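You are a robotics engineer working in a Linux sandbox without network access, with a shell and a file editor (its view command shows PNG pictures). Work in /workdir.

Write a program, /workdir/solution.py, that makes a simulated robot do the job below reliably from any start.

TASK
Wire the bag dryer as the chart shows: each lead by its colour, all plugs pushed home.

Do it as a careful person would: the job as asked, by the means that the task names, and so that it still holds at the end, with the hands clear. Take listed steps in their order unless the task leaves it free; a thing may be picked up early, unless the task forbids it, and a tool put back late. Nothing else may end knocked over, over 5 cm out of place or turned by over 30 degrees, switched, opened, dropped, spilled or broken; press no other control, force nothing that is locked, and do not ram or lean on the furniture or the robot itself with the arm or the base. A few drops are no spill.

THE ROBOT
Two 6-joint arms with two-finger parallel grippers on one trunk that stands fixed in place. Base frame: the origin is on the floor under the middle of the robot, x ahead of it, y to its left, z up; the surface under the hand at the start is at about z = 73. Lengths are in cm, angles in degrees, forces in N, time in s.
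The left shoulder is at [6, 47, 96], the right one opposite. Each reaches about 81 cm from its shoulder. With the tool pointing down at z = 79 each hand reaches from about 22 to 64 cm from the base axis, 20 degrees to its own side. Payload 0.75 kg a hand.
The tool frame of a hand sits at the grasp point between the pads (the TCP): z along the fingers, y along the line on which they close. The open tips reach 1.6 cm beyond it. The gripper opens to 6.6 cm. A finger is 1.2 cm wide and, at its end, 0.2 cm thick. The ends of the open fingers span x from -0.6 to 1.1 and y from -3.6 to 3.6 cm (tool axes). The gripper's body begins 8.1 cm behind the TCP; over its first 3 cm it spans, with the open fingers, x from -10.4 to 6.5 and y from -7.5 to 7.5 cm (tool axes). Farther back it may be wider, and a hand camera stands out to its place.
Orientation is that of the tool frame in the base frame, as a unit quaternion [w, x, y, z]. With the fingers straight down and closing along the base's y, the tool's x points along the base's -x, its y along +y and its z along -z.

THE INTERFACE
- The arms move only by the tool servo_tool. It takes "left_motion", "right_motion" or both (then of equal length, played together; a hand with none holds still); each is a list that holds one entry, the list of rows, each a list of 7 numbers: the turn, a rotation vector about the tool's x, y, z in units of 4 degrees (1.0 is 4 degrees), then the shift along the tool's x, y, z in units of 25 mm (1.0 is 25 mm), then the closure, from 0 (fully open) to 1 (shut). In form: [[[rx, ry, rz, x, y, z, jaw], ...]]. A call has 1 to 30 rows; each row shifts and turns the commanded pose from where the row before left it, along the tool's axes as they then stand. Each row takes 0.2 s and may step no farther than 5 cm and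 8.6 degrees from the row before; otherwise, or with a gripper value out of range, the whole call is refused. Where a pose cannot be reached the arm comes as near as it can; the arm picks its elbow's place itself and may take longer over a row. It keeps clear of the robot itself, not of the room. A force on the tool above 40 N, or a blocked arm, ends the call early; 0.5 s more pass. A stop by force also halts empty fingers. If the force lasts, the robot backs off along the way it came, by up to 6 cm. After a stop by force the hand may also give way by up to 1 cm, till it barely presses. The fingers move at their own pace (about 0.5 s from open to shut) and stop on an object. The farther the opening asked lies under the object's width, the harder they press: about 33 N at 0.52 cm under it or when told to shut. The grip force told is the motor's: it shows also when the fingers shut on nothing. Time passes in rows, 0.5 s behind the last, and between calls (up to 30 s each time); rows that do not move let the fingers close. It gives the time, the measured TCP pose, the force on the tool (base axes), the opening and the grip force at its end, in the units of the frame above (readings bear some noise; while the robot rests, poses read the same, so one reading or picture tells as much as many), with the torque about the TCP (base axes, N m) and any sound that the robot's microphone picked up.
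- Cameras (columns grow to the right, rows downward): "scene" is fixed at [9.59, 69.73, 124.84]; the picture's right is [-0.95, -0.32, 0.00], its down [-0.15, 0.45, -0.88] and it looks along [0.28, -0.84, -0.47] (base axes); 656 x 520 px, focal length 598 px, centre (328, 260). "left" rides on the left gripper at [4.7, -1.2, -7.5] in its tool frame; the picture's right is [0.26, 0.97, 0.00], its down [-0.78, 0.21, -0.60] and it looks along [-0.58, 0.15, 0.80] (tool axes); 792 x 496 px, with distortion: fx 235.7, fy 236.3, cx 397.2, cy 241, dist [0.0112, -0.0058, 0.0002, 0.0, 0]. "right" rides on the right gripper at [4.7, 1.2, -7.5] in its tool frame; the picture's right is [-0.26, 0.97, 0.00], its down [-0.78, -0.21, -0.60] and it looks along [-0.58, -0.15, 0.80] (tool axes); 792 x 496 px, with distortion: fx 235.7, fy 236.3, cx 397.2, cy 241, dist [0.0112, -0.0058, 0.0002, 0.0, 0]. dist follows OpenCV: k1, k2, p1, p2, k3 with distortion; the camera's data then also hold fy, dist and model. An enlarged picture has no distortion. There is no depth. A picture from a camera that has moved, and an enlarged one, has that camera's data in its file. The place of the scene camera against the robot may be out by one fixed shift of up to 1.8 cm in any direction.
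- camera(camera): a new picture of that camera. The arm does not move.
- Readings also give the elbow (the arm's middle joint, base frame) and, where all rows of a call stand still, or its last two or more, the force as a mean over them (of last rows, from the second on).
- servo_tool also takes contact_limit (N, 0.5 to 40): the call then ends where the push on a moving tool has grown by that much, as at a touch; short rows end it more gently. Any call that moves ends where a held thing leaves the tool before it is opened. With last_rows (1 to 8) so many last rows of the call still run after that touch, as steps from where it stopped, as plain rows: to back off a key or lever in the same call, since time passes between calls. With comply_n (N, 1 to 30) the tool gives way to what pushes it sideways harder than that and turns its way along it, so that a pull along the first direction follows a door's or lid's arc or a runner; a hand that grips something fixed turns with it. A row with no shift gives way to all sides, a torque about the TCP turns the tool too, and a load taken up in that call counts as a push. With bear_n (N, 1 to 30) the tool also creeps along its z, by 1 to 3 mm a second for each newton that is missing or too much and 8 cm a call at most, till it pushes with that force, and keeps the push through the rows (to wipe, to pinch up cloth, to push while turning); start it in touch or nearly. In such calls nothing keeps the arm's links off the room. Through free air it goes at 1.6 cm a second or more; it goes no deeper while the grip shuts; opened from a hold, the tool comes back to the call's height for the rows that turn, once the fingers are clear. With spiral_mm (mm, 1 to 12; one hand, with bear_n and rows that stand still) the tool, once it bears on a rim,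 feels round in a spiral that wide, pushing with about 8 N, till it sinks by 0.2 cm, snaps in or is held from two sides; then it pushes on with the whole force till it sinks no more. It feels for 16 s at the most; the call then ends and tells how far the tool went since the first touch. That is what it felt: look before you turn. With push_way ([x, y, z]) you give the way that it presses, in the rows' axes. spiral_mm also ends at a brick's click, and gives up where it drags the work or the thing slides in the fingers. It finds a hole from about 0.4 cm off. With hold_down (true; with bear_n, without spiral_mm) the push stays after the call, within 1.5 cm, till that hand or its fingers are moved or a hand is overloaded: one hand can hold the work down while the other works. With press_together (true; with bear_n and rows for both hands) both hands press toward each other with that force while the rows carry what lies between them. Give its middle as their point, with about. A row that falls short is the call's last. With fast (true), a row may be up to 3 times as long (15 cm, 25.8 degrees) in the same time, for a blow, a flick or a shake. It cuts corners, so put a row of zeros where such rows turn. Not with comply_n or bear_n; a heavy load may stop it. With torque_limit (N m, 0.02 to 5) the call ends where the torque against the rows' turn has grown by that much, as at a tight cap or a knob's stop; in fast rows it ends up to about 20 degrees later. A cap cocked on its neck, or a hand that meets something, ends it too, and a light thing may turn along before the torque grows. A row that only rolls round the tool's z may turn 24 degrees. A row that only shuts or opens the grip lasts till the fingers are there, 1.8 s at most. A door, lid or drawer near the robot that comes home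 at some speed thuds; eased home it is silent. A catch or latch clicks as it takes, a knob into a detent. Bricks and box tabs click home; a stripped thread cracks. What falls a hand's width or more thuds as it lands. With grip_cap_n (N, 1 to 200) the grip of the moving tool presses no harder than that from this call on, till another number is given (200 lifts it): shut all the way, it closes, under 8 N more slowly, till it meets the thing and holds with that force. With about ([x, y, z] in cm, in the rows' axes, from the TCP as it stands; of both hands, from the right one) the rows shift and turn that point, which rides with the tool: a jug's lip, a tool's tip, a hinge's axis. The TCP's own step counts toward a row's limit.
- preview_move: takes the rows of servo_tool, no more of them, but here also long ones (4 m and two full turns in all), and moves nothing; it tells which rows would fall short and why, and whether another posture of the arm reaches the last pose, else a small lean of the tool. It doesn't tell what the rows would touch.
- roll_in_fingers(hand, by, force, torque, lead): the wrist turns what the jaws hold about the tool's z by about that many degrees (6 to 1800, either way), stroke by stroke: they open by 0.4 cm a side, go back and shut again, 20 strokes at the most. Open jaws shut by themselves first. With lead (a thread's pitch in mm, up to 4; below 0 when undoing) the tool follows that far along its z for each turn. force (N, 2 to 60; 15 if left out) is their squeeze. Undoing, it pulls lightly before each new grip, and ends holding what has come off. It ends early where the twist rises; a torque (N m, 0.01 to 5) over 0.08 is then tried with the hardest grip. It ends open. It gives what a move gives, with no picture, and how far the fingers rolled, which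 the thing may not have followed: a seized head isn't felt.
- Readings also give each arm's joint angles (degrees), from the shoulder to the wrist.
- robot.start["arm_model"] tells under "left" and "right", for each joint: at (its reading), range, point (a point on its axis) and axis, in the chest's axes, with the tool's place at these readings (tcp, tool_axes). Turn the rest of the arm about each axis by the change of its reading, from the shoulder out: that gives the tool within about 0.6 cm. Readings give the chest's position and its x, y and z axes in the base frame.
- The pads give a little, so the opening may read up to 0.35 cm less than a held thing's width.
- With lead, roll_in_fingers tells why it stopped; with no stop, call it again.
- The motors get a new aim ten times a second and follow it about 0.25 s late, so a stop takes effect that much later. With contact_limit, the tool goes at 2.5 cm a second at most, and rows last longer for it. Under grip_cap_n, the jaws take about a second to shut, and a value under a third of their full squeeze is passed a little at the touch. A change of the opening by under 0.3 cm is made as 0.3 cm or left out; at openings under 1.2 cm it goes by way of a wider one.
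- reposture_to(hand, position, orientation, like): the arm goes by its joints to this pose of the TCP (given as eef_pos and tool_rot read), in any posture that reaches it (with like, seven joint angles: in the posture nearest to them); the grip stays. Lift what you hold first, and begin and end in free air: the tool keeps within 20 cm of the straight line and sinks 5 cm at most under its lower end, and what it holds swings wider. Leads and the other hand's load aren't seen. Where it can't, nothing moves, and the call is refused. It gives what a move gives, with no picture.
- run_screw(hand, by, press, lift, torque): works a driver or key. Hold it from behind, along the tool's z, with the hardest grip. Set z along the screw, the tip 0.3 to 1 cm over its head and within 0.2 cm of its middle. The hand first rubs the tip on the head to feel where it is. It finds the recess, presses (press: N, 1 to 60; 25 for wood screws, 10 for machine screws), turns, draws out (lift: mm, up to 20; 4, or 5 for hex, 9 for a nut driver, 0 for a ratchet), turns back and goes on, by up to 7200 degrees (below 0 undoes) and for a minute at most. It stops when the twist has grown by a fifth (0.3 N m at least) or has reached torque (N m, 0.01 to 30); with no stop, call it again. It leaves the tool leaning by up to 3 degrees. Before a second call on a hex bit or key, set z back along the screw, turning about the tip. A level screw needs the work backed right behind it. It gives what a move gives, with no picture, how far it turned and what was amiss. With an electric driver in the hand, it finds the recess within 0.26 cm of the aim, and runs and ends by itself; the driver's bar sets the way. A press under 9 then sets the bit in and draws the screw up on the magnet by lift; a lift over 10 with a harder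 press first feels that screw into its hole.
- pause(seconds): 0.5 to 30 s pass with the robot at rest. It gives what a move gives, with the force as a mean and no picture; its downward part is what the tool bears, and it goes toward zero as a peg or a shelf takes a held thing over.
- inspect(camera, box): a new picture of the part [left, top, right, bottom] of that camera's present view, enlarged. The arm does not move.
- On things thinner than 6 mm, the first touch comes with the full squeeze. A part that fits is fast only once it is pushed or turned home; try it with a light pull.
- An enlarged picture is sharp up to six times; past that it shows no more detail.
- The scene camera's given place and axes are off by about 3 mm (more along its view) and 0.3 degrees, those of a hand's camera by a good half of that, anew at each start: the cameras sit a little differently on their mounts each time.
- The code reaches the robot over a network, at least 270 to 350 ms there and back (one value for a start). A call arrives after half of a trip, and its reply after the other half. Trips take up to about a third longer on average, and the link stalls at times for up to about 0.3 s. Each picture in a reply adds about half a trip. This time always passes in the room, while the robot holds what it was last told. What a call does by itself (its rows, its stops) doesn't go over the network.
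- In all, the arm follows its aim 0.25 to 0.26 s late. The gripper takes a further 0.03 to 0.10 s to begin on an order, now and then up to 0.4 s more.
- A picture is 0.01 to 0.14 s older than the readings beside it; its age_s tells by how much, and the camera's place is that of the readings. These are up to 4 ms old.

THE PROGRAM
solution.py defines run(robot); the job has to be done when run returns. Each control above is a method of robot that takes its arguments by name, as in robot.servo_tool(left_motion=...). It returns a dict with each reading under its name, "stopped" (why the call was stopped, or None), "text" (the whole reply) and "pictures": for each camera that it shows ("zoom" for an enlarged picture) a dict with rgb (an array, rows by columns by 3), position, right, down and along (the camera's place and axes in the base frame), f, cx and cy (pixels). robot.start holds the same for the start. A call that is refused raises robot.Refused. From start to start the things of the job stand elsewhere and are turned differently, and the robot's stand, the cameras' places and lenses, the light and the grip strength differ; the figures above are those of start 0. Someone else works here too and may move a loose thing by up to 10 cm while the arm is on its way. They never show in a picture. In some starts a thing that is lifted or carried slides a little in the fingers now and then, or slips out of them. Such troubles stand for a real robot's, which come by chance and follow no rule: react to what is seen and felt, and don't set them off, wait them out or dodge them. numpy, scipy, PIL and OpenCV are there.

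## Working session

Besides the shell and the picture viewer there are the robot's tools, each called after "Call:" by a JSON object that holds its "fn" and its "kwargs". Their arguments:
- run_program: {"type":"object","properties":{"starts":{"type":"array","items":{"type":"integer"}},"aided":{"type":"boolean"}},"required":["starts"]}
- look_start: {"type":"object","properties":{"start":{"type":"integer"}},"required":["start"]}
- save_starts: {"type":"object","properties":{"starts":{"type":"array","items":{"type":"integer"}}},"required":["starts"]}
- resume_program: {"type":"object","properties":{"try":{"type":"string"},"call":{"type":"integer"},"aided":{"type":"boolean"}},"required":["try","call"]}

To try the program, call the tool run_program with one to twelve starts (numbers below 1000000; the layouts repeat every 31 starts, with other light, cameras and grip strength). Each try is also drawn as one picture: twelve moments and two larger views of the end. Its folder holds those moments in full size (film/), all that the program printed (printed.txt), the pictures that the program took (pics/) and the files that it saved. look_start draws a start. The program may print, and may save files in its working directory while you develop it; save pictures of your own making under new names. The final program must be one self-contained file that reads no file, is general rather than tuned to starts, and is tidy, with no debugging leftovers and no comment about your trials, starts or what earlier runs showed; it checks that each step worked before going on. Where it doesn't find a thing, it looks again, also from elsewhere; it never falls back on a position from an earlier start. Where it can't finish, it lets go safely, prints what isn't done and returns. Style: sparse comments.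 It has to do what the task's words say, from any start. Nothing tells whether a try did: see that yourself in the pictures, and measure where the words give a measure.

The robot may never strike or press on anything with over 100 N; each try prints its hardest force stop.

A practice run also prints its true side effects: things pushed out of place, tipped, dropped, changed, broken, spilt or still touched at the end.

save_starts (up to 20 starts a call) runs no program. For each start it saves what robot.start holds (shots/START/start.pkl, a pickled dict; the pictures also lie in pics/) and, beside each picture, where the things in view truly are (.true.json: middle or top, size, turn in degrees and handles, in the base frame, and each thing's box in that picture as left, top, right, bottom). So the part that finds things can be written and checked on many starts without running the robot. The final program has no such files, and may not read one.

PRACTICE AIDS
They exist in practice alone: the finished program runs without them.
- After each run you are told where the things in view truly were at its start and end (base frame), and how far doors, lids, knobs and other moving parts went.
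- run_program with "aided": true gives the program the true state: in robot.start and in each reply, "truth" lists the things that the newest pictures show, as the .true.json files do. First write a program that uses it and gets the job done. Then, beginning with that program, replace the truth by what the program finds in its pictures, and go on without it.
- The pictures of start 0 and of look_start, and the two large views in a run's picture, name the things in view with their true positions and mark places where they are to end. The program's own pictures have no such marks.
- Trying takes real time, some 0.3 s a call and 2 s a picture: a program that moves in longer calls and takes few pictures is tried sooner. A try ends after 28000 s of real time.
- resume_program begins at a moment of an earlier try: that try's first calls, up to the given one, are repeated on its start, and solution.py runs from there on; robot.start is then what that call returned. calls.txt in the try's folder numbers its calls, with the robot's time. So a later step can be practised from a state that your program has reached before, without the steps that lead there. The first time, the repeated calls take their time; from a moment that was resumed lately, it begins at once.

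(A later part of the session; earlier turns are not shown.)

Call:
{"fn": "run_program", "kwargs": {"starts": [94,219,379,628,1032,1282,1779,1997,2433,2651,3086,3243], "aided": true}}

```text
start 94: the program ran to its end; ended at 488 s after 324 calls; force stops 0; side effects: none; picture: runs/019_start94/film.png
truly, at the start (base frame, cm): red lead middle [28.2, 17.6, 73.2]; red plug middle [39.0, 3.6, 73.6], turned -93.0 degrees; red plug middle [39.9, 30.6, 73.6], turned -91.0 degrees; white lead middle [27.8, 14.8, 73.4]; white plug middle [37.3, 9.4, 73.6], turned -73.0 degrees; white plug middle [34.5, 24.6, 73.6], turned -73.0 degrees; yellow lead middle [27.4, -14.3, 73.3]; yellow plug middle [37.3, -8.8, 73.6], turned -104.0 degrees; yellow plug middle [33.6, -23.9, 73.6], turned -104.0 degrees; blue lead middle [24.3, -19.8, 73.2]; blue plug middle [34.0, -5.1, 73.6], turned -83.0 degrees; blue plug middle [37.2, -31.9, 73.6], turned -83.0 degrees; wiring chart middle [70.8, -5.4, 86.3], turned -87.0 degrees
truly, at the end (base frame, cm): red lead middle [35.0, 16.8, 74.7]; red plug middle [46.6, 6.0, 77.2], turned -90.0 degrees; red plug middle [46.6, 28.5, 77.2], turned -90.0 degrees; white lead middle [38.3, 9.0, 76.0]; white plug middle [46.8, 2.0, 77.2], turned -90.0 degrees; white plug middle [46.8, 15.8, 77.2], turned -90.0 degrees; yellow lead middle [38.4, -9.8, 76.0]; yellow plug middle [46.6, -2.0, 77.2], turned -91.0 degrees; yellow plug middle [46.6, -17.5, 77.2], turned -89.0 degrees; blue lead middle [35.3, -18.1, 74.6]; blue plug middle [46.6, -6.0, 77.2], turned -90.0 degrees; blue plug middle [46.6, -31.0, 77.2], turned -90.0 degrees
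0.01] [-2.99  0.93  1.2 ]
[284] feel 6 [0.26 0.03 0.01] [-6.09  0.86  1.5 ]
[285] feel 9 [ 0.35  0.06 -0.01] [-11.71  -1.38   0.7 ]
[286] feel 12 [ 0.42  0.07 -0.  ] [-14.41  -0.66   0.3 ]
[287] push 10 [-0.54  0.01 -0.  ] 0.47 [-13.53  -2.87   2.1 ]
[288] push 13 [-0.49 -0.01 -0.  ] 0.63 [-17.45  -4.73   2.  ]
[289] push 16 [-0.42 -0.    0.02] 0.44 [-20.75  -5.1    2.2 ]
[290] push 18 [-0.26 -0.02 -0.01] 0.44 [-19.62  -2.11  -0.2 ]
[291] !! None ['heard: snap']
[291] push 20 [-0.01  0.02  0.01] 0.18 [-22.66  -5.88  -0.9 ]
[292] push 22 [-0.    0.03  0.01] 0.24 [-25.78  -8.05   3.6 ]
[297] measure [-0.02 -1.98  4.02] [-0.72  0.17  0.37] 0.92
[297] RESULT 3 True 0.02
[297] plan 0.41 right 1 [ 0. 30.  0.] [ 0. -0.  0.]
[299] travel right False [0.28 0.43] [ 29.  12. 129. -46.  19.  74.]
[301] measure [ -0.01 -30.98   4.  ] [ 0.21 -0.02 -0.04] 0.89
[301] RESULT blower True 0.01
[301] plan 0.63 right 1 [ 0. 25.  0.] [ 0. -0.  0.]
[302] travel right False [0.24 0.29] [ 45.  24. 105. -27.  37.  69.]
[304] measure [ -0.07 -17.49   4.04] [0.71 0.16 0.07] 1.0
[304] RESULT drying plate True 0.07
[304] plan 0.92 right 1 [ 0. 25.  0.] [ 0. -0.  0.]
[305] travel right False [0.17 0.41] [ 54.  38.  80. -23.  51.  70.]
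[307] measure [ 0.03 -6.    3.96] [-0.25  0.26  0.68] 1.0
[307] RESULT 4 True -0.03
[307] plan 1.02 right 1 [ 0. 25.  0.] [ 0. -0.  0.]
[308] travel right False [0.07 0.29] [ 56.  45.  67. -22.  57.  69.]
[310] measure [-0.02 -1.99  4.03] [-0.72  0.15  0.58] 0.98
[310] RESULT 3 True 0.02
[310] plan 1.03 left 1 [ 0. 25.  0.] [ 0. -0.  0.]
[311] travel right False [0.47 1.11] [ 27. -14. 120.   3.  73.  29.]
[312] travel left False [0.36 0.88] [ 59.  45.  67. -28.  57.  73.]
[314] measure [-0.01  2.01  4.01] [-0.04  0.02 -1.08] 0.98
[314] RESULT 2 True 0.01
[314] plan 0.93 left 1 [ 0. 25.  0.] [ 0. -0.  0.]
[315] travel left False [0.02 0.37] [ 57.  38.  80. -29.  50.  73.]
[317] measure [0.03 6.   3.97] [ 0.05 -0.09 -1.91] 1.0
[317] RESULT 1 True -0.03
[317] plan 0.69 left 1 [ 0. 25.  0.] [ 0. -0.  0.]
[318] travel left False [0.16 0.36] [ 49.  26. 103. -33.  37.  73.]
[320] measure [-0.04 15.78  4.02] [-0.28  0.09 -0.84] 0.98
[320] RESULT bag counter True 0.04
[320] plan 0.37 left 1 [ 0. 25.  0.] [ 0. -0.  0.]
[321] travel left False [0.24 0.43] [ 35.  14. 123. -34.  25.  63.]
[323] measure [-0.04 28.43  4.01] [ 0.18  0.04 -2.19] 0.99
[323] RESULT paste warmer True 0.04
[324] travel left False [0.26 0.27] [ 29. -15. 121.  -2.  73.  30.]
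All plugs are home.

start 219: the program ran to its end; ended at 497 s after 321 calls; force stops 0; side effects: none; picture: runs/019_start219/film.png
truly, at the start (base frame, cm): red lead middle [29.7, 12.9, 73.2]; red plug middle [41.4, -0.3, 73.6], turned -88.0 degrees; red plug middle [40.6, 26.7, 73.6], turned -88.0 degrees; white lead middle [32.8, 12.7, 73.3]; white plug middle [40.6, 4.4, 73.6], turned -94.0 degrees; white plug middle [41.7, 19.8, 73.6], turned -94.0 degrees; yellow lead middle [33.1, -15.0, 73.4]; yellow plug middle [38.7, -5.1, 73.6], turned -72.0 degrees; yellow plug middle [43.2, -19.9, 73.6], turned -73.0 degrees; blue lead middle [30.8, -27.0, 73.2]; blue plug middle [36.3, -10.3, 73.6], turned -68.0 degrees; blue plug middle [46.4, -35.3, 73.6], turned -68.0 degrees
truly, at the end (base frame, cm): red lead middle [40.0, 11.8, 74.6]; red plug middle [51.6, 1.0, 77.2], turned -90.0 degrees; red plug middle [51.6, 23.5, 77.2], turned -90.0 degrees; white lead middle [43.3, 3.9, 75.9]; white plug middle [51.8, -3.0, 77.2], turned -90.0 degrees; white plug middle [51.8, 10.8, 77.2], turned -90.0 degrees; yellow lead middle [43.4, -14.8, 76.0]; yellow plug middle [51.6, -7.0, 77.2], turned -90.0 degrees; yellow plug middle [51.6, -22.5, 77.2], turned -90.0 degrees; blue lead middle [40.2, -23.6, 74.5]; blue plug middle [51.6, -11.0, 77.2], turned -90.0 degrees; blue plug middle [51.6, -36.0, 77.2], turned -90.0 degrees
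 measure [-10.5    9.91   0.5 ] [ 0.03  0.18 -0.58] 0.99
[273] room 2.72
[276] down [ 0.04 -0.02  0.05] [-1.7  2.1  0.8]
[280] measure [-2.78  2.17  3.78] [ -0.01   0.33 -20.14] 0.55
[281] approach [-0.96  0.04 -0.17]
[282] approach [-0.38 -0.01  0.02]
[283] touch [ 0.09 -0.06 -0.06]
[284] feel 3 [ 0.34 -0.02  0.03] [-2.7 -0.3  0.6]
[285] feel 6 [ 0.44 -0.02  0.02] [-5.6  0.2  0.1]
[286] push 10 [-0.5  -0.05  0.  ] 0.15 [-8.8 -2.5 -1.2]
[287] !! None ['heard: snap']
[287] push 13 [-0.09 -0.08  0.02] 0.29 [-12.9  -0.4  -2. ]
[288] push 16 [ 0.02 -0.12 -0.02] 0.2 [-26.3    7.41   3.4 ]
[293] measure [-0.01  2.06  3.99] [ 0.76 -0.19  0.83] 0.64
[293] RESULT 2 True 0.01
[293] plan 0.49 left 1 [ 0. 25.  0.] [ 0. -0.  0.]
[295] travel left False [0.22 0.55] [ 36.  25. 104. -29.  34.  55.]
[297] measure [-0.06 28.43  4.04] [ 0.05  0.15 -0.75] 0.91
[297] RESULT paste warmer True 0.06
[297] plan 0.81 left 1 [ 0. 25.  0.] [ 0. -0.  0.]
[298] travel left False [0.15 0.27] [ 48.  38.  80. -28.  49.  62.]
[300] measure [-0.03 15.77  4.03] [-0.13  0.16 -0.46] 0.96
[300] RESULT bag counter True 0.03
[300] plan 1.35 left 1 [ 0. 35.  0.] [ 0. -0.  0.]
[301] travel left False [0.14 0.42] [ 57.  51.  58. -38.  57.  74.]
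[303] measure [0.06 6.   3.96] [-0.04  0.24  0.47] 1.0
[303] RESULT 1 True -0.06
[303] plan 1.1 right 1 [ 0. 35.  0.] [ 0. -0.  0.]
[304] travel left False [0.13 1.1 ] [ 30. -15. 121.  -3.  75.  29.]
[305] travel right False [0.74 0.91] [ 56.  47.  67. -39.  53.  75.]
[307] measure [-0.09  2.03  4.01] [ 0.55 -0.05 11.16] 0.49
[307] RESULT 2 True 0.09
[307] plan 0.9 right 1 [ 0. 25.  0.] [ 0. -0.  0.]
[309] travel right False [0.13 0.26] [ 50.  44.  69. -26.  55.  61.]
[311] measure [-0.02 -2.    4.03] [-0.04  0.07  0.94] 0.86
[311] RESULT 3 True 0.02
[311] plan 0.8 right 1 [ 0. 25.  0.] [ 0. -0.  0.]
[312] travel right False [0.29 0.13] [ 47.  38.  81. -27.  48.  61.]
[314] measure [ 0.04 -6.    3.95] [-0.04  0.31 -0.13] 1.0
[314] RESULT 4 True -0.04
[314] plan 0.51 right 1 [ 0. 25.  0.] [ 0. -0.  0.]
[315] travel right False [0.24 0.37] [ 36.  26. 103. -28.  36.  55.]
[317] measure [ -0.06 -17.47   4.04] [0.07 0.22 0.01] 0.97
[317] RESULT drying plate True 0.06
[317] plan 0.48 right 1 [ 0. 30.  0.] [ 0. -0.  0.]
[318] travel right False [0.28 0.6 ] [ 19.  17. 121. -35.  18.  48.]
[320] measure [ -0.06 -30.98   4.03] [ 0.15 -0.19 22.56] 0.94
[320] RESULT blower True 0.06
[321] travel right False [0.48 1.  ] [ 29. -15. 121.  -3.  76.  29.]
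All plugs are home.

start 379: the program ran to its end; ended at 555 s after 367 calls; force stops 0; side effects: none; picture: runs/019_start379/film.png
truly, at the start (base frame, cm): red lead middle [24.1, 14.7, 73.2]; red plug middle [36.2, 1.9, 73.6], turned -87.0 degrees; red plug middle [34.5, 28.9, 73.6], turned -87.0 degrees; white lead middle [28.5, 11.5, 73.3]; white plug middle [38.8, 6.7, 73.6], turned -72.0 degrees; white plug middle [34.1, 21.5, 73.6], turned -72.0 degrees; yellow lead middle [32.0, -15.1, 73.3]; yellow plug middle [41.5, -9.0, 73.6], turned -101.0 degrees; yellow plug middle [38.6, -24.2, 73.6], turned -101.0 degrees; blue lead middle [29.4, -15.8, 73.2]; blue plug middle [43.1, -4.7, 73.6], turned -101.0 degrees; blue plug middle [37.9, -31.2, 73.6], turned -101.0 degrees; wiring chart middle [70.3, 0.8, 86.3], turned -85.0 degrees
truly, at the end (base frame, cm): red lead middle [35.0, 16.9, 74.6]; red plug middle [46.6, 6.0, 77.2], turned -90.0 degrees; red plug middle [46.6, 28.5, 77.2], turned -90.0 degrees; white lead middle [38.3, 8.9, 76.0]; white plug middle [46.8, 2.0, 77.2], turned -90.0 degrees; white plug middle [46.8, 15.8, 77.2], turned -90.0 degrees; yellow lead middle [38.4, -9.8, 76.0]; yellow plug middle [46.6, -2.0, 77.2], turned -90.0 degrees; yellow plug middle [46.6, -17.5, 77.2], turned -90.0 degrees; blue lead middle [35.1, -19.1, 74.6]; blue plug middle [46.6, -6.0, 77.2], turned -90.0 degrees; blue plug middle [46.6, -31.0, 77.2], turned -90.0 degrees
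21 -0.24  0.25] 0.63
[325] approach [-0.94 -0.1  -0.12]
[326] approach [-0.48  0.13 -0.02]
[327] approach [-0.41 -0.05  0.01]
[328] touch [ 0.16 -0.06  0.09]
[329] feel 3 [ 0.24 -0.04  0.04] [-3.8   0.17 -0.4 ]
[330] feel 6 [ 0.36 -0.03  0.03] [-4.09 -0.93 -1.6 ]
[331] feel 9 [ 0.78 -0.09  0.06] [-9.01  1.14 -1.  ]
[332] push 10 [-0.49 -0.01 -0.02] 0.33 [-10.8   -0.48   1.1 ]
[333] push 13 [-0.4  -0.03 -0.04] 0.18 [-14.91   1.3   -0.8 ]
[334] !! None ['heard: snap']
[334] push 16 [ 0.   -0.02 -0.03] 0.21 [-14.91   0.9   -1.8 ]
[335] push 18 [ 0.01 -0.04 -0.04] 0.25 [-20.53   3.66   1.2 ]
[340] measure [-0.01  1.99  4.03] [-0.05  0.03 -0.51] 1.0
[340] RESULT 2 True 0.01
[340] plan 0.36 left 1 [ 0. 25.  0.] [ 0. -0.  0.]
[342] travel left False [0.18 0.57] [ 32.  15. 122. -30.  27.  56.]
[344] measure [-0.04 28.43  4.02] [0.01 0.07 0.15] 0.91
[344] RESULT paste warmer True 0.04
[344] plan 0.68 left 1 [ 0. 25.  0.] [ 0. -0.  0.]
[345] travel left False [0.11 0.28] [ 47.  27. 101. -29.  40.  65.]
[347] measure [-0.04 15.78  4.03] [-0.28  0.13 -1.21] 0.94
[347] RESULT bag counter True 0.04
[347] plan 0.92 left 1 [ 0. 25.  0.] [ 0. -0.  0.]
[348] travel left False [0.33 0.25] [ 54.  38.  80. -26.  52.  67.]
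[350] measure [0.07 6.01 3.94] [ 0.11  0.24 -0.28] 1.0
[350] RESULT 1 True -0.07
[350] plan 1.02 left 1 [ 0. 25.  0.] [ 0. -0.  0.]
[351] travel left False [0.18 0.43] [ 57.  45.  66. -25.  59.  66.]
[353] measure [-0.02  2.01  4.03] [ 0.    0.09 -0.86] 0.98
[353] RESULT 2 True 0.02
[353] plan 1.03 right 1 [ 0. 25.  0.] [ 0. -0.  0.]
[354] travel left False [0.34 0.84] [ 28. -14. 121.   1.  75.  25.]
[355] travel right False [0.44 0.97] [ 58.  45.  68. -25.  57.  69.]
[357] measure [-0.06 -2.    4.04] [-0.18  0.21  0.32] 0.97
[357] RESULT 3 True 0.06
[357] plan 0.93 right 1 [ 0. 25.  0.] [ 0. -0.  0.]
[358] travel right False [0.18 0.11] [ 55.  38.  80. -27.  50.  70.]
[360] measure [ 0.06 -6.01  3.95] [-0.04  0.19 -0.09] 1.0
[360] RESULT 4 True -0.06
[360] plan 0.64 right 1 [ 0. 25.  0.] [ 0. -0.  0.]
[361] travel right False [0.3  0.46] [ 46.  24. 106. -31.  36.  69.]
[363] measure [ -0.07 -17.48   4.05] [0.04 0.26 0.17] 0.98
[363] RESULT drying plate True 0.07
[363] plan 0.42 right 1 [ 0. 35.  0.] [ 0. -0.  0.]
[364] travel right False [0.25 0.46] [ 33.  12. 132. -72.  19.  99.]
[366] measure [ -0.03 -30.97   4.  ] [ 0.2   0.04 -0.04] 0.8
[366] RESULT blower True 0.03
[367] travel right False [0.17 0.38] [ 29. -15. 121.   0.  73.  27.]
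All plugs are home.

start 628: the program ran to its end; ended at 653 s after 416 calls; force stops 0; side effects: none; picture: runs/019_start628/film.png
truly, at the start (base frame, cm): red lead middle [26.2, 15.5, 73.2]; red plug middle [36.2, 1.0, 73.6], turned -95.0 degrees; red plug middle [38.7, 27.9, 73.6], turned -95.0 degrees; white lead middle [25.9, 14.1, 73.3]; white plug middle [33.5, 5.5, 73.6], turned -95.0 degrees; white plug middle [35.0, 21.0, 73.6], turned -96.0 degrees; yellow lead middle [27.4, -20.7, 73.4]; yellow plug middle [30.1, -10.3, 73.7], turned -61.0 degrees; yellow plug middle [38.9, -22.8, 73.6], turned -61.0 degrees; blue lead middle [28.4, -13.5, 73.3]; blue plug middle [43.1, -3.5, 73.6], turned -106.0 degrees; blue plug middle [35.5, -29.4, 73.6], turned -105.0 degrees; wiring chart middle [69.9, 0.2, 86.3], turned -86.0 degrees
truly, at the end (base frame, cm): red lead middle [34.9, 17.5, 74.7]; red plug middle [46.6, 6.0, 77.2], turned -90.0 degrees; red plug middle [46.6, 28.5, 77.2], turned -90.0 degrees; white lead middle [41.0, 6.1, 75.3]; white plug middle [46.8, 15.8, 77.2], turned -90.0 degrees; white plug middle [46.8, 2.0, 77.2], turned -90.0 degrees; yellow lead middle [38.6, -10.5, 75.6]; yellow plug middle [46.5, -2.0, 77.1], turned -89.0 degrees; yellow plug middle [46.6, -17.5, 77.2], turned -90.0 degrees; blue lead middle [36.8, -15.8, 75.1]; blue plug middle [46.6, -6.0, 77.2], turned -90.0 degrees; blue plug middle [46.6, -31.0, 77.2], turned -90.0 degrees
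 0.]
[380] travel left False [0.07 0.34] [ 47.  25. 103. -29.  36.  72.]
[382] measure [-0.05 15.76  4.05] [ 0.32  0.24 -0.44] 0.98
[382] RESULT bag counter True 0.05
[382] plan 0.37 left 1 [ 0. 25.  0.] [ 0. -0.  0.]
[383] travel left False [0.2  0.33] [ 33.  13. 124. -30.  24.  62.]
[385] measure [-0.06 28.43  4.03] [ 0.06  0.15 -0.4 ] 0.85
[385] RESULT paste warmer True 0.06
[385] === next reseat 3
[385] plan 1.03 right 1 [ 0. 25.  0.] [ 0. -0.  0.]
[386] travel left False [0.06 0.18] [ 28. -15. 121.   2.  72.  30.]
[387] travel right False [0.69 0.89] [ 56.  48.  66. -24.  55.  67.]
[389] measure [-0.12 -2.01  4.04] [ 0.11  0.32 -0.79] 0.8
[389] RESULT 3 True 0.12
[389] plan 0.41 right 1 [ 0. 35.  0.] [ 0. -0.  0.]
[391] travel right False [0.38 0.45] [ 32.  12. 131. -69.  20.  96.]
[393] measure [ -0.03 -30.97   4.01] [ 0.09  0.08 -0.37] 0.81
[393] RESULT blower True 0.03
[393] plan 0.64 right 1 [ 0. 25.  0.] [ 0. -0.  0.]
[394] travel right False [0.4  0.79] [ 45.  25. 105. -29.  38.  67.]
[396] measure [ -0.07 -17.48   4.05] [0.05 0.25 0.4 ] 0.99
[396] RESULT drying plate True 0.07
[396] plan 0.93 right 1 [ 0. 25.  0.] [ 0. -0.  0.]
[397] travel right False [0.28 0.82] [ 55.  39.  79. -25.  51.  69.]
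[399] measure [ 0.05 -6.01  3.95] [0.01 0.18 0.84] 1.0
[399] RESULT 4 True -0.05
[399] plan 1.03 right 1 [ 0. 25.  0.] [ 0. -0.  0.]
[400] travel right False [0.32 0.44] [ 57.  46.  67. -24.  56.  69.]
[402] measure [-0.12 -2.    4.05] [ 0.36  0.27 -0.  ] 0.91
[402] RESULT 3 True 0.12
[402] plan 1.02 left 1 [ 0. 25.  0.] [ 0. -0.  0.]
[403] travel right False [0.47 1.23] [ 28. -14. 120.   1.  73.  27.]
[404] travel left False [0.44 0.87] [ 57.  44.  68. -24.  55.  72.]
[406] measure [-0.05  2.01  4.06] [-0.35  0.18 -0.84] 0.98
[406] RESULT 2 True 0.05
[406] plan 0.92 left 1 [ 0. 25.  0.] [ 0. -0.  0.]
[407] travel left False [0.25 0.34] [ 55.  38.  80. -25.  49.  72.]
[409] measure [0.09 6.02 3.93] [-0.33  0.06 -0.26] 1.0
[409] RESULT 1 True -0.09
[409] plan 0.68 left 1 [ 0. 25.  0.] [ 0. -0.  0.]
[410] travel left False [0.16 0.25] [ 47.  26. 103. -29.  36.  72.]
[412] measure [-0.05 15.77  4.04] [ 0.31  0.22 -0.4 ] 0.98
[412] RESULT bag counter True 0.05
[412] plan 0.37 left 1 [ 0. 25.  0.] [ 0. -0.  0.]
[413] travel left False [0.29 0.35] [ 33.  14. 123. -30.  24.  62.]
[415] measure [-0.05 28.43  4.03] [ 0.06  0.14 -0.24] 0.86
[415] RESULT paste warmer True 0.05
[416] travel left False [0.37 0.31] [ 28. -15. 121.   2.  72.  30.]
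All plugs are home.

start 1032: the program ran to its end; ended at 614 s after 410 calls; force stops 0; side effects: none; picture: runs/019_start1032/film.png
truly, at the start (base frame, cm): red lead middle [28.1, 11.9, 73.2]; red plug middle [38.2, -2.6, 73.6], turned -95.0 degrees; red plug middle [40.6, 24.3, 73.6], turned -95.0 degrees; white lead middle [24.3, 12.1, 73.6]; white plug middle [30.5, 2.6, 73.7], turned -103.0 degrees; white plug middle [34.5, 17.3, 73.6], turned -105.0 degrees; yellow lead middle [28.3, -21.2, 73.6]; yellow plug middle [35.5, -13.4, 73.6], turned -89.0 degrees; yellow plug middle [37.7, -27.3, 73.6], turned -81.0 degrees; blue lead middle [31.0, -23.3, 73.2]; blue plug middle [42.9, -10.9, 73.6], turned -98.0 degrees; blue plug middle [41.4, -38.0, 73.6], turned -95.0 degrees
truly, at the end (base frame, cm): red lead middle [34.9, 12.4, 74.7]; red plug middle [46.6, 1.0, 77.2], turned -90.0 degrees; red plug middle [46.6, 23.5, 77.2], turned -90.0 degrees; white lead middle [38.3, 3.9, 75.9]; white plug middle [46.8, -3.0, 77.2], turned -90.0 degrees; white plug middle [46.8, 10.8, 77.2], turned -90.0 degrees; yellow lead middle [38.4, -14.8, 76.1]; yellow plug middle [46.6, -7.0, 77.2], turned -90.0 degrees; yellow plug middle [46.6, -22.5, 77.2], turned -90.0 degrees; blue lead middle [35.1, -23.5, 74.6]; blue plug middle [46.6, -11.0, 77.3], turned -90.0 degrees; blue plug middle [46.6, -36.0, 77.2], turned -90.0 degrees
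2
[367] approach [-0.91  0.08 -0.09]
[368] approach [-0.44  0.07 -0.02]
[369] touch [ 0.02  0.15 -0.14]
[370] feel 3 [ 0.2  -0.03 -0.02] [-5.99  4.42 -0.4 ]
[371] feel 6 [ 0.37 -0.03 -0.04] [-7.79  3.83  0.8 ]
[372] feel 9 [ 0.5  -0.04 -0.04] [-12.28   5.04   1.4 ]
[373] push 10 [-0.44  0.    0.  ] 0.46 [-14.98   7.25   1.6 ]
[374] push 13 [-0.39  0.01 -0.  ] 0.44 [-15.39   1.95  -0.5 ]
[375] push 16 [-0.21  0.01  0.01] 0.26 [-17.89   2.16  -1.2 ]
[376] !! None ['heard: snap']
[376] push 18 [ 0.03 -0.   -0.03] 0.16 [-22.98   5.48   0.4 ]
[377] push 20 [ 0.04 -0.01 -0.04] 0.43 [-27.27   9.69   2.7 ]
[382] measure [0.04 5.98 3.97] [ 0.17 -0.03  1.23] 0.94
[382] RESULT 1 True -0.04
[382] plan 0.49 left 1 [ 0. 25.  0.] [ 0. -0.  0.]
[384] travel left False [0.42 0.21] [ 40.  18. 115. -33.  31.  67.]
[386] measure [-0.05 28.43  4.03] [-0.1   0.06 -0.77] 0.96
[386] RESULT paste warmer True 0.05
[386] plan 0.81 left 1 [ 0. 25.  0.] [ 0. -0.  0.]
[387] travel left False [0.36 0.26] [ 52.  32.  92. -30.  44.  72.]
[389] measure [-0.05 15.78  4.04] [-0.22  0.21 -0.65] 0.94
[389] RESULT bag counter True 0.05
[389] plan 1.06 left 1 [ 0. 25.  0.] [ 0. -0.  0.]
[390] travel left False [0.31 0.59] [ 59.  47.  63. -27.  59.  72.]
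[392] measure [0.08 6.   3.94] [0.25 0.19 0.64] 1.0
[392] RESULT 1 True -0.08
[392] plan 1.0 right 1 [ 0. 25.  0.] [ 0. -0.  0.]
[393] travel left False [0.31 1.21] [ 29. -15. 121.  -1.  73.  30.]
[394] travel right False [0.76 0.84] [ 56.  43.  71. -24.  55.  73.]
[396] measure [-0.06  2.    4.04] [0.04 0.2  0.49] 0.95
[396] RESULT 2 True 0.06
[396] plan 0.9 right 1 [ 0. 25.  0.] [ 0. -0.  0.]
[398] travel right False [0.41 0.65] [ 54.  37.  82. -26.  50.  73.]
[400] measure [-0.03 -2.    4.03] [0.06 0.12 0.66] 0.96
[400] RESULT 3 True 0.03
[400] plan 0.8 right 1 [ 0. 25.  0.] [ 0. -0.  0.]
[401] travel right False [0.18 0.21] [ 51.  32.  92. -27.  45.  73.]
[403] measure [ 0.08 -6.02  3.94] [-0.04 -0.25 -1.27] 0.95
[403] RESULT 4 True -0.08
[403] plan 0.51 right 1 [ 0. 25.  0.] [ 0. -0.  0.]
[404] travel right False [0.17 0.19] [ 40.  20. 113. -30.  32.  68.]
[406] measure [ -0.1  -17.49   4.04] [0.02 0.17 0.11] 1.0
[406] RESULT drying plate True 0.1
[406] plan 0.57 right 1 [ 0. 35.  0.] [ 0. -0.  0.]
[407] travel right False [0.31 0.45] [ 23.   9. 136. -80.  14. 102.]
[409] measure [ -0.05 -30.97   4.01] [0.1  0.12 0.5 ] 0.78
[409] RESULT blower True 0.05
[410] travel right False [0.36 0.47] [ 28. -15. 121.   2.  74.  31.]
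All plugs are home.

start 1282: the program ran to its end; ended at 816 s after 534 calls; force stops 3, the hardest at 48 N; side effects: none; picture: runs/019_start1282/film.png
truly, at the start (base frame, cm): red lead middle [25.9, 20.6, 73.2]; red plug middle [33.1, 4.5, 73.6], turned -106.0 degrees; red plug middle [40.5, 30.4, 73.6], turned -106.0 degrees; white lead middle [30.3, 21.1, 73.3]; white plug middle [34.8, 10.6, 73.6], turned -114.0 degrees; white plug middle [41.1, 24.7, 73.6], turned -114.0 degrees; yellow lead middle [29.8, -19.7, 73.4]; yellow plug middle [33.4, -9.5, 73.7], turned -67.0 degrees; yellow plug middle [41.2, -22.9, 73.6], turned -67.0 degrees; blue lead middle [30.7, -18.8, 73.3]; blue plug middle [43.3, -6.2, 73.6], turned -94.0 degrees; blue plug middle [40.6, -33.0, 73.6], turned -96.0 degrees
truly, at the end (base frame, cm): red lead middle [34.9, 17.2, 74.6]; red plug middle [46.6, 6.0, 77.2], turned -91.0 degrees; red plug middle [46.6, 28.5, 77.2], turned -90.0 degrees; white lead middle [38.3, 8.9, 76.0]; white plug middle [46.8, 2.0, 77.2], turned -90.0 degrees; white plug middle [46.8, 15.8, 77.2], turned -90.0 degrees; yellow lead middle [38.4, -10.3, 75.7]; yellow plug middle [46.6, -2.0, 77.2], turned -90.0 degrees; yellow plug middle [46.6, -17.5, 77.2], turned -90.0 degrees; blue lead middle [36.8, -16.3, 75.0]; blue plug middle [46.6, -6.0, 77.2], turned -90.0 degrees; blue plug middle [46.6, -31.0, 77.2], turned -90.0 degrees
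.85 -3.82  0.8 ]
[494] feel 6 [ 0.23  0.04 -0.02] [-6.5   0.19  1.4 ]
[495] feel 9 [ 0.32  0.07 -0.03] [-10.14  -2.96  -2.2 ]
[496] feel 12 [ 0.42  0.07 -0.04] [-15.25  -3.59  -2.  ]
[497] push 10 [-0.53  0.   -0.  ] 0.41 [-16.07  -5.07   2.5 ]
[498] push 13 [-0.52  0.01 -0.  ] 0.39 [-16.16  -3.87  -0.1 ]
[499] push 16 [-0.45  0.02 -0.01] 0.41 [-17.07   2.34  -0.5 ]
[500] push 18 [-0.38  0.04  0.03] 0.38 [-17.02  -1.16  -4.6 ]
[501] !! None ['heard: snap']
[501] push 20 [-0.03  0.03  0.01] 0.23 [-17.73  -1.75  -3.7 ]
[502] push 22 [-0.02  0.06 -0.  ] 0.25 [-27.16 -10.92   2.1 ]
[507] measure [ 0.01 -1.98  4.01] [-0.06  0.11 -0.68] 0.91
[507] RESULT 3 True -0.01
[507] plan 0.37 right 1 [ 0. 30.  0.] [ 0. -0.  0.]
[509] travel right False [0.83 0.44] [ 32.  11. 129. -50.  21.  76.]
[511] measure [ -0.02 -30.98   4.  ] [ 0.17 -0.04  0.58] 0.8
[511] RESULT blower True 0.02
[511] plan 0.64 right 1 [ 0. 25.  0.] [ 0. -0.  0.]
[512] travel right False [0.5  1.23] [ 46.  25. 105. -34.  38.  72.]
[514] measure [ -0.12 -17.48   4.06] [-0.07  0.39 -0.13] 0.98
[514] RESULT drying plate True 0.12
[514] plan 0.92 right 1 [ 0. 25.  0.] [ 0. -0.  0.]
[515] travel right False [0.5  0.84] [ 55.  39.  78. -29.  52.  73.]
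[517] measure [ 0.04 -6.01  3.95] [-0.1   0.29  0.23] 0.98
[517] RESULT 4 True -0.04
[517] plan 1.02 right 1 [ 0. 25.  0.] [ 0. -0.  0.]
[518] travel right False [0.45 0.58] [ 58.  46.  65. -28.  59.  72.]
[520] measure [-0.02 -1.99  4.03] [-0.08  0.15 -0.64] 0.94
[520] RESULT 3 True 0.02
[520] plan 1.03 left 1 [ 0. 25.  0.] [ 0. -0.  0.]
[521] travel right False [0.57 1.79] [ 30. -15. 120.  -3.  75.  33.]
[522] travel left False [0.49 0.53] [ 59.  45.  69. -29.  54.  72.]
[524] measure [-0.02  2.02  4.04] [-0.17  0.11 -0.9 ] 0.97
[524] RESULT 2 True 0.02
[524] plan 0.93 left 1 [ 0. 25.  0.] [ 0. -0.  0.]
[525] travel left False [0.22 0.29] [ 57.  38.  81. -31.  48.  73.]
[527] measure [0.02 6.04 3.96] [-0.72  0.13  0.6 ] 0.94
[527] RESULT 1 True -0.02
[527] plan 0.68 left 1 [ 0. 25.  0.] [ 0. -0.  0.]
[528] travel left False [0.09 0.41] [ 50.  26. 103. -35.  36.  72.]
[530] measure [-0.03 15.77  4.03] [-0.14  0.14 -0.41] 0.96
[530] RESULT bag counter True 0.03
[530] plan 0.38 left 1 [ 0. 25.  0.] [ 0. -0.  0.]
[531] travel left False [0.28 0.47] [ 35.  14. 123. -38.  23.  64.]
[533] measure [-0.05 28.44  4.03] [ 0.06  0.13 -0.84] 0.89
[533] RESULT paste warmer True 0.05
[534] travel left False [0.27 1.09] [ 30. -14. 121.  -3.  71.  28.]
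All plugs are home.

start 1779: the program ran to its end; ended at 517 s after 325 calls; force stops 0; side effects: none; picture: runs/019_start1779/film.png
truly, at the start (base frame, cm): red lead middle [29.9, 25.9, 73.2]; red plug middle [36.9, 9.8, 73.6], turned -106.0 degrees; red plug middle [44.6, 35.7, 73.6], turned -107.0 degrees; white lead middle [34.6, 21.4, 73.3]; white plug middle [43.8, 14.5, 73.6], turned -85.0 degrees; white plug middle [42.3, 29.9, 73.6], turned -85.0 degrees; yellow lead middle [35.8, -12.7, 73.3]; yellow plug middle [44.0, -4.9, 73.6], turned -89.0 degrees; yellow plug middle [44.1, -20.4, 73.6], turned -89.0 degrees; blue lead middle [31.8, -11.4, 73.2]; blue plug middle [43.1, 2.2, 73.6], turned -90.0 degrees; blue plug middle [43.2, -24.8, 73.6], turned -90.0 degrees
truly, at the end (base frame, cm): red lead middle [40.0, 22.5, 74.6]; red plug middle [51.6, 11.0, 77.2], turned -90.0 degrees; red plug middle [51.5, 33.5, 77.3], turned -90.0 degrees; white lead middle [44.1, 12.5, 75.8]; white plug middle [51.8, 20.8, 77.2], turned -90.0 degrees; white plug middle [51.7, 7.0, 77.2], turned -91.0 degrees; yellow lead middle [43.4, -4.8, 75.9]; yellow plug middle [51.6, 3.0, 77.2], turned -90.0 degrees; yellow plug middle [51.6, -12.5, 77.2], turned -90.0 degrees; blue lead middle [40.3, -13.3, 74.6]; blue plug middle [51.6, -1.0, 77.2], turned -90.0 degrees; blue plug middle [51.5, -26.0, 77.2], turned -90.0 degrees
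.07 -0.06] [-3.78 -1.94  4.4 ]
[285] feel 6 [ 0.31 -0.06 -0.04] [-8.44  3.21  0.1 ]
[286] feel 9 [ 0.38 -0.1  -0.04] [-11.62   1.57   0.4 ]
[287] feel 12 [ 0.49 -0.09 -0.02] [-12.5    0.36   1.7 ]
[288] push 10 [-0.49  0.   -0.01] 0.61 [-11.1    0.18   1.9 ]
[289] push 13 [-0.43  0.   -0.02] 0.44 [-11.88  -1.93   2.6 ]
[290] push 16 [-0.35 -0.04 -0.  ] 0.46 [-16.9    0.01  -0.5 ]
[291] push 18 [-0.19 -0.01  0.01] 0.54 [-17.51   0.51  -2.9 ]
[292] !! None ['heard: snap']
[292] push 20 [-0.06 -0.02 -0.  ] 0.45 [-20.63   2.37  -1.8 ]
[293] push 22 [-0.06 -0.02 -0.01] 0.37 [-23.25   4.75  -0.9 ]
[298] measure [-0.08 -2.    4.03] [0.05 0.35 0.41] 0.84
[298] RESULT 3 True 0.08
[298] plan 0.24 left 1 [ 0. 25.  0.] [ 0. -0.  0.]
[300] travel left False [0.22 0.34] [ 22.  18. 116. -25.  25.  42.]
[302] measure [ 0.03 28.43  3.99] [-0.21 -0.24 -1.24] 0.95
[302] RESULT paste warmer True -0.03
[302] plan 0.55 left 1 [ 0. 25.  0.] [ 0. -0.  0.]
[303] travel left False [0.69 0.65] [ 37.  27. 101. -27.  36.  56.]
[305] measure [-0.04 15.77  4.03] [0.16 0.06 0.63] 0.99
[305] RESULT bag counter True 0.04
[305] plan 0.8 left 1 [ 0. 25.  0.] [ 0. -0.  0.]
[306] travel left False [0.18 0.24] [ 47.  38.  81. -27.  48.  62.]
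[308] measure [0.04 6.01 3.95] [-0.    0.29 -0.51] 1.0
[308] RESULT 1 True -0.04
[308] plan 0.9 left 1 [ 0. 25.  0.] [ 0. -0.  0.]
[309] travel left False [0.29 0.24] [ 51.  43.  71. -26.  53.  63.]
[311] measure [-0.05  2.03  4.01] [-0.91 -0.13 -0.24] 0.98
[311] RESULT 2 True 0.05
[311] plan 1.09 left 1 [ 0. 30.  0.] [ 0. -0.  0.]
[312] travel left False [0.06 0.2 ] [ 54.  49.  62. -31.  56.  68.]
[314] measure [-0.09 -1.98  4.05] [ 0.03  0.39 -0.08] 0.93
[314] RESULT 3 True 0.09
[314] plan 1.19 right 1 [ 0. 35.  0.] [ 0. -0.  0.]
[315] travel left False [0.68 1.33] [ 28. -14. 120.  -2.  75.  29.]
[316] travel right False [0.54 0.8 ] [ 58.  49.  63. -40.  52.  73.]
[318] measure [ 0.04 -6.01  3.95] [0.16 0.26 0.96] 1.0
[318] RESULT 4 True -0.04
[318] plan 0.76 right 1 [ 0. 25.  0.] [ 0. -0.  0.]
[319] travel right False [0.23 0.26] [ 48.  34.  87. -29.  42.  60.]
[321] measure [ -0.07 -17.47   4.06] [ 0.06  0.33 -0.69] 1.0
[321] RESULT drying plate True 0.07
[321] plan 0.48 right 1 [ 0. 30.  0.] [ 0. -0.  0.]
[322] travel right False [0.22 0.27] [ 36.  20. 114. -43.  23.  65.]
[324] measure [  0.01 -30.98   4.  ] [ 0.69 -0.21  1.07] 0.84
[324] RESULT blower True -0.01
[325] travel right False [0.26 0.66] [ 30. -14. 121.  -3.  70.  25.]
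All plugs are home.

start 1997: the program ran to its end; ended at 551 s after 381 calls; force stops 0; side effects: none; picture: runs/019_start1997/film.png
truly, at the start (base frame, cm): red lead middle [25.9, 21.3, 73.2]; red plug middle [39.2, 9.7, 73.6], turned -81.0 degrees; red plug middle [35.0, 36.3, 73.6], turned -81.0 degrees; white lead middle [33.0, 23.6, 73.3]; white plug middle [41.8, 16.2, 73.6], turned -87.0 degrees; white plug middle [41.1, 31.7, 73.6], turned -87.0 degrees; yellow lead middle [32.6, -14.6, 73.3]; yellow plug middle [38.0, -4.7, 73.6], turned -72.0 degrees; yellow plug middle [42.8, -19.4, 73.6], turned -72.0 degrees; blue lead middle [23.9, -9.6, 73.2]; blue plug middle [36.4, 2.9, 73.6], turned -95.0 degrees; blue plug middle [34.0, -24.0, 73.6], turned -95.0 degrees; wiring chart middle [70.5, 4.3, 86.3], turned -87.0 degrees
truly, at the end (base frame, cm): red lead middle [34.8, 22.4, 74.7]; red plug middle [46.6, 11.0, 77.2], turned -90.0 degrees; red plug middle [46.5, 33.5, 77.2], turned -90.0 degrees; white lead middle [38.3, 13.9, 75.9]; white plug middle [46.8, 7.0, 77.2], turned -90.0 degrees; white plug middle [46.8, 20.8, 77.2], turned -90.0 degrees; yellow lead middle [38.4, -4.8, 76.0]; yellow plug middle [46.6, 3.0, 77.2], turned -90.0 degrees; yellow plug middle [46.6, -12.5, 77.2], turned -90.0 degrees; blue lead middle [35.3, -13.4, 74.6]; blue plug middle [46.5, -1.0, 77.2], turned -89.0 degrees; blue plug middle [46.6, -26.0, 77.2], turned -90.0 degrees
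 ['head pan, tilt: [13.3, 54.9]']
[352] !! None ['head pan, tilt: [13.3, 54.9]']
[354] measure [-0.05 -2.    4.04] [ 0.1   0.19 -0.29] 0.87
[354] RESULT 3 True 0.05
[354] plan 0.36 left 1 [ 0. 25.  0.] [ 0. -0.  0.]
[355] !! None ['head pan, tilt: [13.3, 54.9]']
[356] !! None ['head pan, tilt: [13.3, 54.9]']
[356] travel left False [0.49 0.46] [ 26.  11. 128. -31.  21.  54.]
[358] measure [-0.02 28.45  4.03] [ 0.    0.03 -1.2 ] 0.88
[358] RESULT paste warmer True 0.02
[358] plan 0.56 left 1 [ 0. 25.  0.] [ 0. -0.  0.]
[359] !! None ['head pan, tilt: [13.3, 54.9]']
[359] travel left False [0.09 0.33] [ 43.  22. 110. -32.  33.  69.]
[361] measure [-0.04 15.77  4.02] [-0.22  0.12 -1.08] 0.98
[361] RESULT bag counter True 0.04
[361] plan 0.8 left 1 [ 0. 25.  0.] [ 0. -0.  0.]
[362] !! None ['head pan, tilt: [13.3, 54.9]']
[362] travel left False [0.23 0.58] [ 52.  33.  91. -30.  44.  72.]
[364] measure [0.   6.   3.97] [0.17 0.29 1.11] 0.87
[364] RESULT 1 True -0.0
[364] plan 0.9 left 1 [ 0. 25.  0.] [ 0. -0.  0.]
[365] !! None ['head pan, tilt: [13.3, 54.9]']
[365] travel left False [0.24 0.28] [ 55.  38.  82. -28.  49.  72.]
[367] measure [-0.06  2.01  4.04] [ 0.03  0.23 -0.55] 0.98
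[367] RESULT 2 True 0.06
[367] plan 1.0 left 1 [ 0. 25.  0.] [ 0. -0.  0.]
[368] !! None ['head pan, tilt: [13.3, 54.9]']
[368] travel left False [0.17 0.11] [ 57.  44.  69. -27.  55.  72.]
[370] measure [-0.05 -1.98  4.03] [ 0.02  0.2  -0.29] 0.9
[370] RESULT 3 True 0.05
[370] plan 1.06 right 1 [ 0. 25.  0.] [ 0. -0.  0.]
[371] !! None ['head pan, tilt: [13.3, 54.9]']
[371] travel left False [0.35 1.26] [ 29. -14. 121.  -1.  73.  30.]
[372] !! None ['head pan, tilt: [13.3, 54.9]']
[372] travel right False [0.58 0.88] [ 57.  47.  64. -21.  59.  66.]
[374] measure [ 0.03 -6.03  3.95] [ 0.6  -0.22 -0.89] 0.88
[374] RESULT 4 True -0.03
[374] plan 0.76 right 1 [ 0. 25.  0.] [ 0. -0.  0.]
[375] !! None ['head pan, tilt: [13.3, 54.9]']
[375] travel right False [0.09 0.32] [ 49.  30.  95. -26.  43.  67.]
[377] measure [ -0.04 -17.48   4.03] [0.07 0.19 0.42] 0.98
[377] RESULT drying plate True 0.04
[377] plan 0.47 right 1 [ 0. 30.  0.] [ 0. -0.  0.]
[378] !! None ['head pan, tilt: [13.3, 54.9]']
[378] travel right False [0.23 0.58] [ 37.  15. 123. -42.  25.  74.]
[380] measure [ -0.01 -30.98   3.99] [ 0.19 -0.04  0.07] 0.72
[380] RESULT blower True 0.01
[381] !! None ['head pan, tilt: [13.3, 54.9]']
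[381] travel right False [0.19 0.42] [ 28. -14. 121.   4.  74.  25.]
All plugs are home.

start 2433: the program ran to its end; ended at 617 s after 417 calls; force stops 0; side effects: none; picture: runs/019_start2433/film.png
truly, at the start (base frame, cm): red lead middle [24.3, 21.7, 73.2]; red plug middle [34.6, 7.4, 73.6], turned -94.0 degrees; red plug middle [36.6, 34.3, 73.6], turned -94.0 degrees; white lead middle [31.6, 20.2, 73.3]; white plug middle [38.6, 11.1, 73.6], turned -100.0 degrees; white plug middle [41.3, 26.4, 73.6], turned -100.0 degrees; yellow lead middle [23.3, -4.1, 73.4]; yellow plug middle [31.5, 3.7, 73.6], turned -90.0 degrees; yellow plug middle [31.7, -11.8, 73.7], turned -90.0 degrees; blue lead middle [29.4, -15.0, 73.2]; blue plug middle [40.0, -0.9, 73.6], turned -87.0 degrees; blue plug middle [41.4, -27.8, 73.6], turned -87.0 degrees; wiring chart middle [71.3, 5.1, 86.3], turned -89.0 degrees
truly, at the end (base frame, cm): red lead middle [35.0, 21.9, 74.6]; red plug middle [46.6, 11.0, 77.2], turned -90.0 degrees; red plug middle [46.6, 33.5, 77.2], turned -90.0 degrees; white lead middle [38.3, 13.9, 76.0]; white plug middle [46.8, 7.0, 77.2], turned -90.0 degrees; white plug middle [46.8, 20.8, 77.2], turned -90.0 degrees; yellow lead middle [38.0, -5.0, 76.2]; yellow plug middle [46.5, 2.9, 77.2], turned -88.0 degrees; yellow plug middle [46.5, -12.4, 77.2], turned -92.0 degrees; blue lead middle [35.2, -13.5, 74.5]; blue plug middle [46.6, -1.0, 77.2], turned -90.0 degrees; blue plug middle [46.6, -26.0, 77.2], turned -90.0 degrees
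08]
[375] approach [-0.53 -0.07 -0.  ]
[376] approach [-0.26  0.05 -0.01]
[377] touch [ 0.04 -0.07 -0.02]
[378] feel 3 [ 0.29 -0.04  0.06] [-0.7 -2.2  0.4]
[379] feel 6 [ 0.38 -0.02  0.05] [-4.9 -0.2 -0.5]
[380] feel 9 [ 0.71 -0.02  0.09] [-7.5  -0.69 -1.  ]
[381] push 10 [-0.64 -0.   -0.01] 0.27 [-9.2  -0.29 -1.  ]
[382] push 13 [-0.49  0.02 -0.01] 0.45 [-11.6   -0.79  -0.3 ]
[383] push 16 [-0.37 -0.    0.02] 0.51 [-14.1   -0.89  -2.5 ]
[384] !! None ['heard: snap']
[384] push 18 [-0.06  0.02  0.08] 0.65 [-15.3   -0.89  -4.5 ]
[385] push 20 [-0.04  0.02  0.07] 0.2 [-24.3    1.52   0.1 ]
[390] measure [-0.02  2.    4.03] [-0.18  0.07 -1.14] 0.99
[390] RESULT 2 True 0.02
[390] plan 0.5 left 1 [ 0. 35.  0.] [ 0. -0.  0.]
[392] travel left False [0.19 0.1 ] [ 29.   9. 136. -77.  16. 106.]
[394] measure [-0.03 28.43  4.02] [-0.03  0.15 -0.23] 0.85
[394] RESULT paste warmer True 0.03
[394] plan 0.56 left 1 [ 0. 25.  0.] [ 0. -0.  0.]
[395] travel left False [0.4  0.31] [ 43.  21. 112. -32.  32.  73.]
[397] measure [-0.06 15.77  4.03] [-0.27  0.16 -1.09] 0.95
[397] RESULT bag counter True 0.06
[397] plan 0.8 left 1 [ 0. 25.  0.] [ 0. -0.  0.]
[398] travel left False [0.23 0.32] [ 52.  31.  93. -29.  43.  76.]
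[400] measure [-0.02  6.    3.98] [0.09 0.16 0.42] 0.9
[400] RESULT 1 True 0.02
[400] plan 0.9 left 1 [ 0. 25.  0.] [ 0. -0.  0.]
[401] travel left False [0.16 0.39] [ 55.  37.  83. -26.  48.  76.]
[403] measure [-0.02  2.01  4.03] [-0.2   0.09 -1.28] 1.0
[403] RESULT 2 True 0.02
[403] plan 1.0 left 1 [ 0. 25.  0.] [ 0. -0.  0.]
[404] travel left False [0.19 0.21] [ 58.  43.  71. -25.  54.  76.]
[406] measure [-0.09 -2.01  4.04] [ 1.69  0.32 -1.72] 0.92
[406] RESULT 3 True 0.09
[406] plan 1.05 right 1 [ 0. 25.  0.] [ 0. -0.  0.]
[407] travel left False [0.59 0.91] [ 28. -14. 120.   0.  73.  33.]
[408] travel right False [0.31 0.8 ] [ 59.  46.  65. -26.  58.  71.]
[410] measure [ 0.08 -6.01  3.93] [-0.04  0.19 -0.18] 1.0
[410] RESULT 4 True -0.08
[410] plan 0.76 right 1 [ 0. 25.  0.] [ 0. -0.  0.]
[411] travel right False [0.14 0.19] [ 51.  29.  96. -30.  41.  72.]
[413] measure [ -0.09 -17.46   4.05] [-1.4   0.36  0.04] 0.98
[413] RESULT drying plate True 0.09
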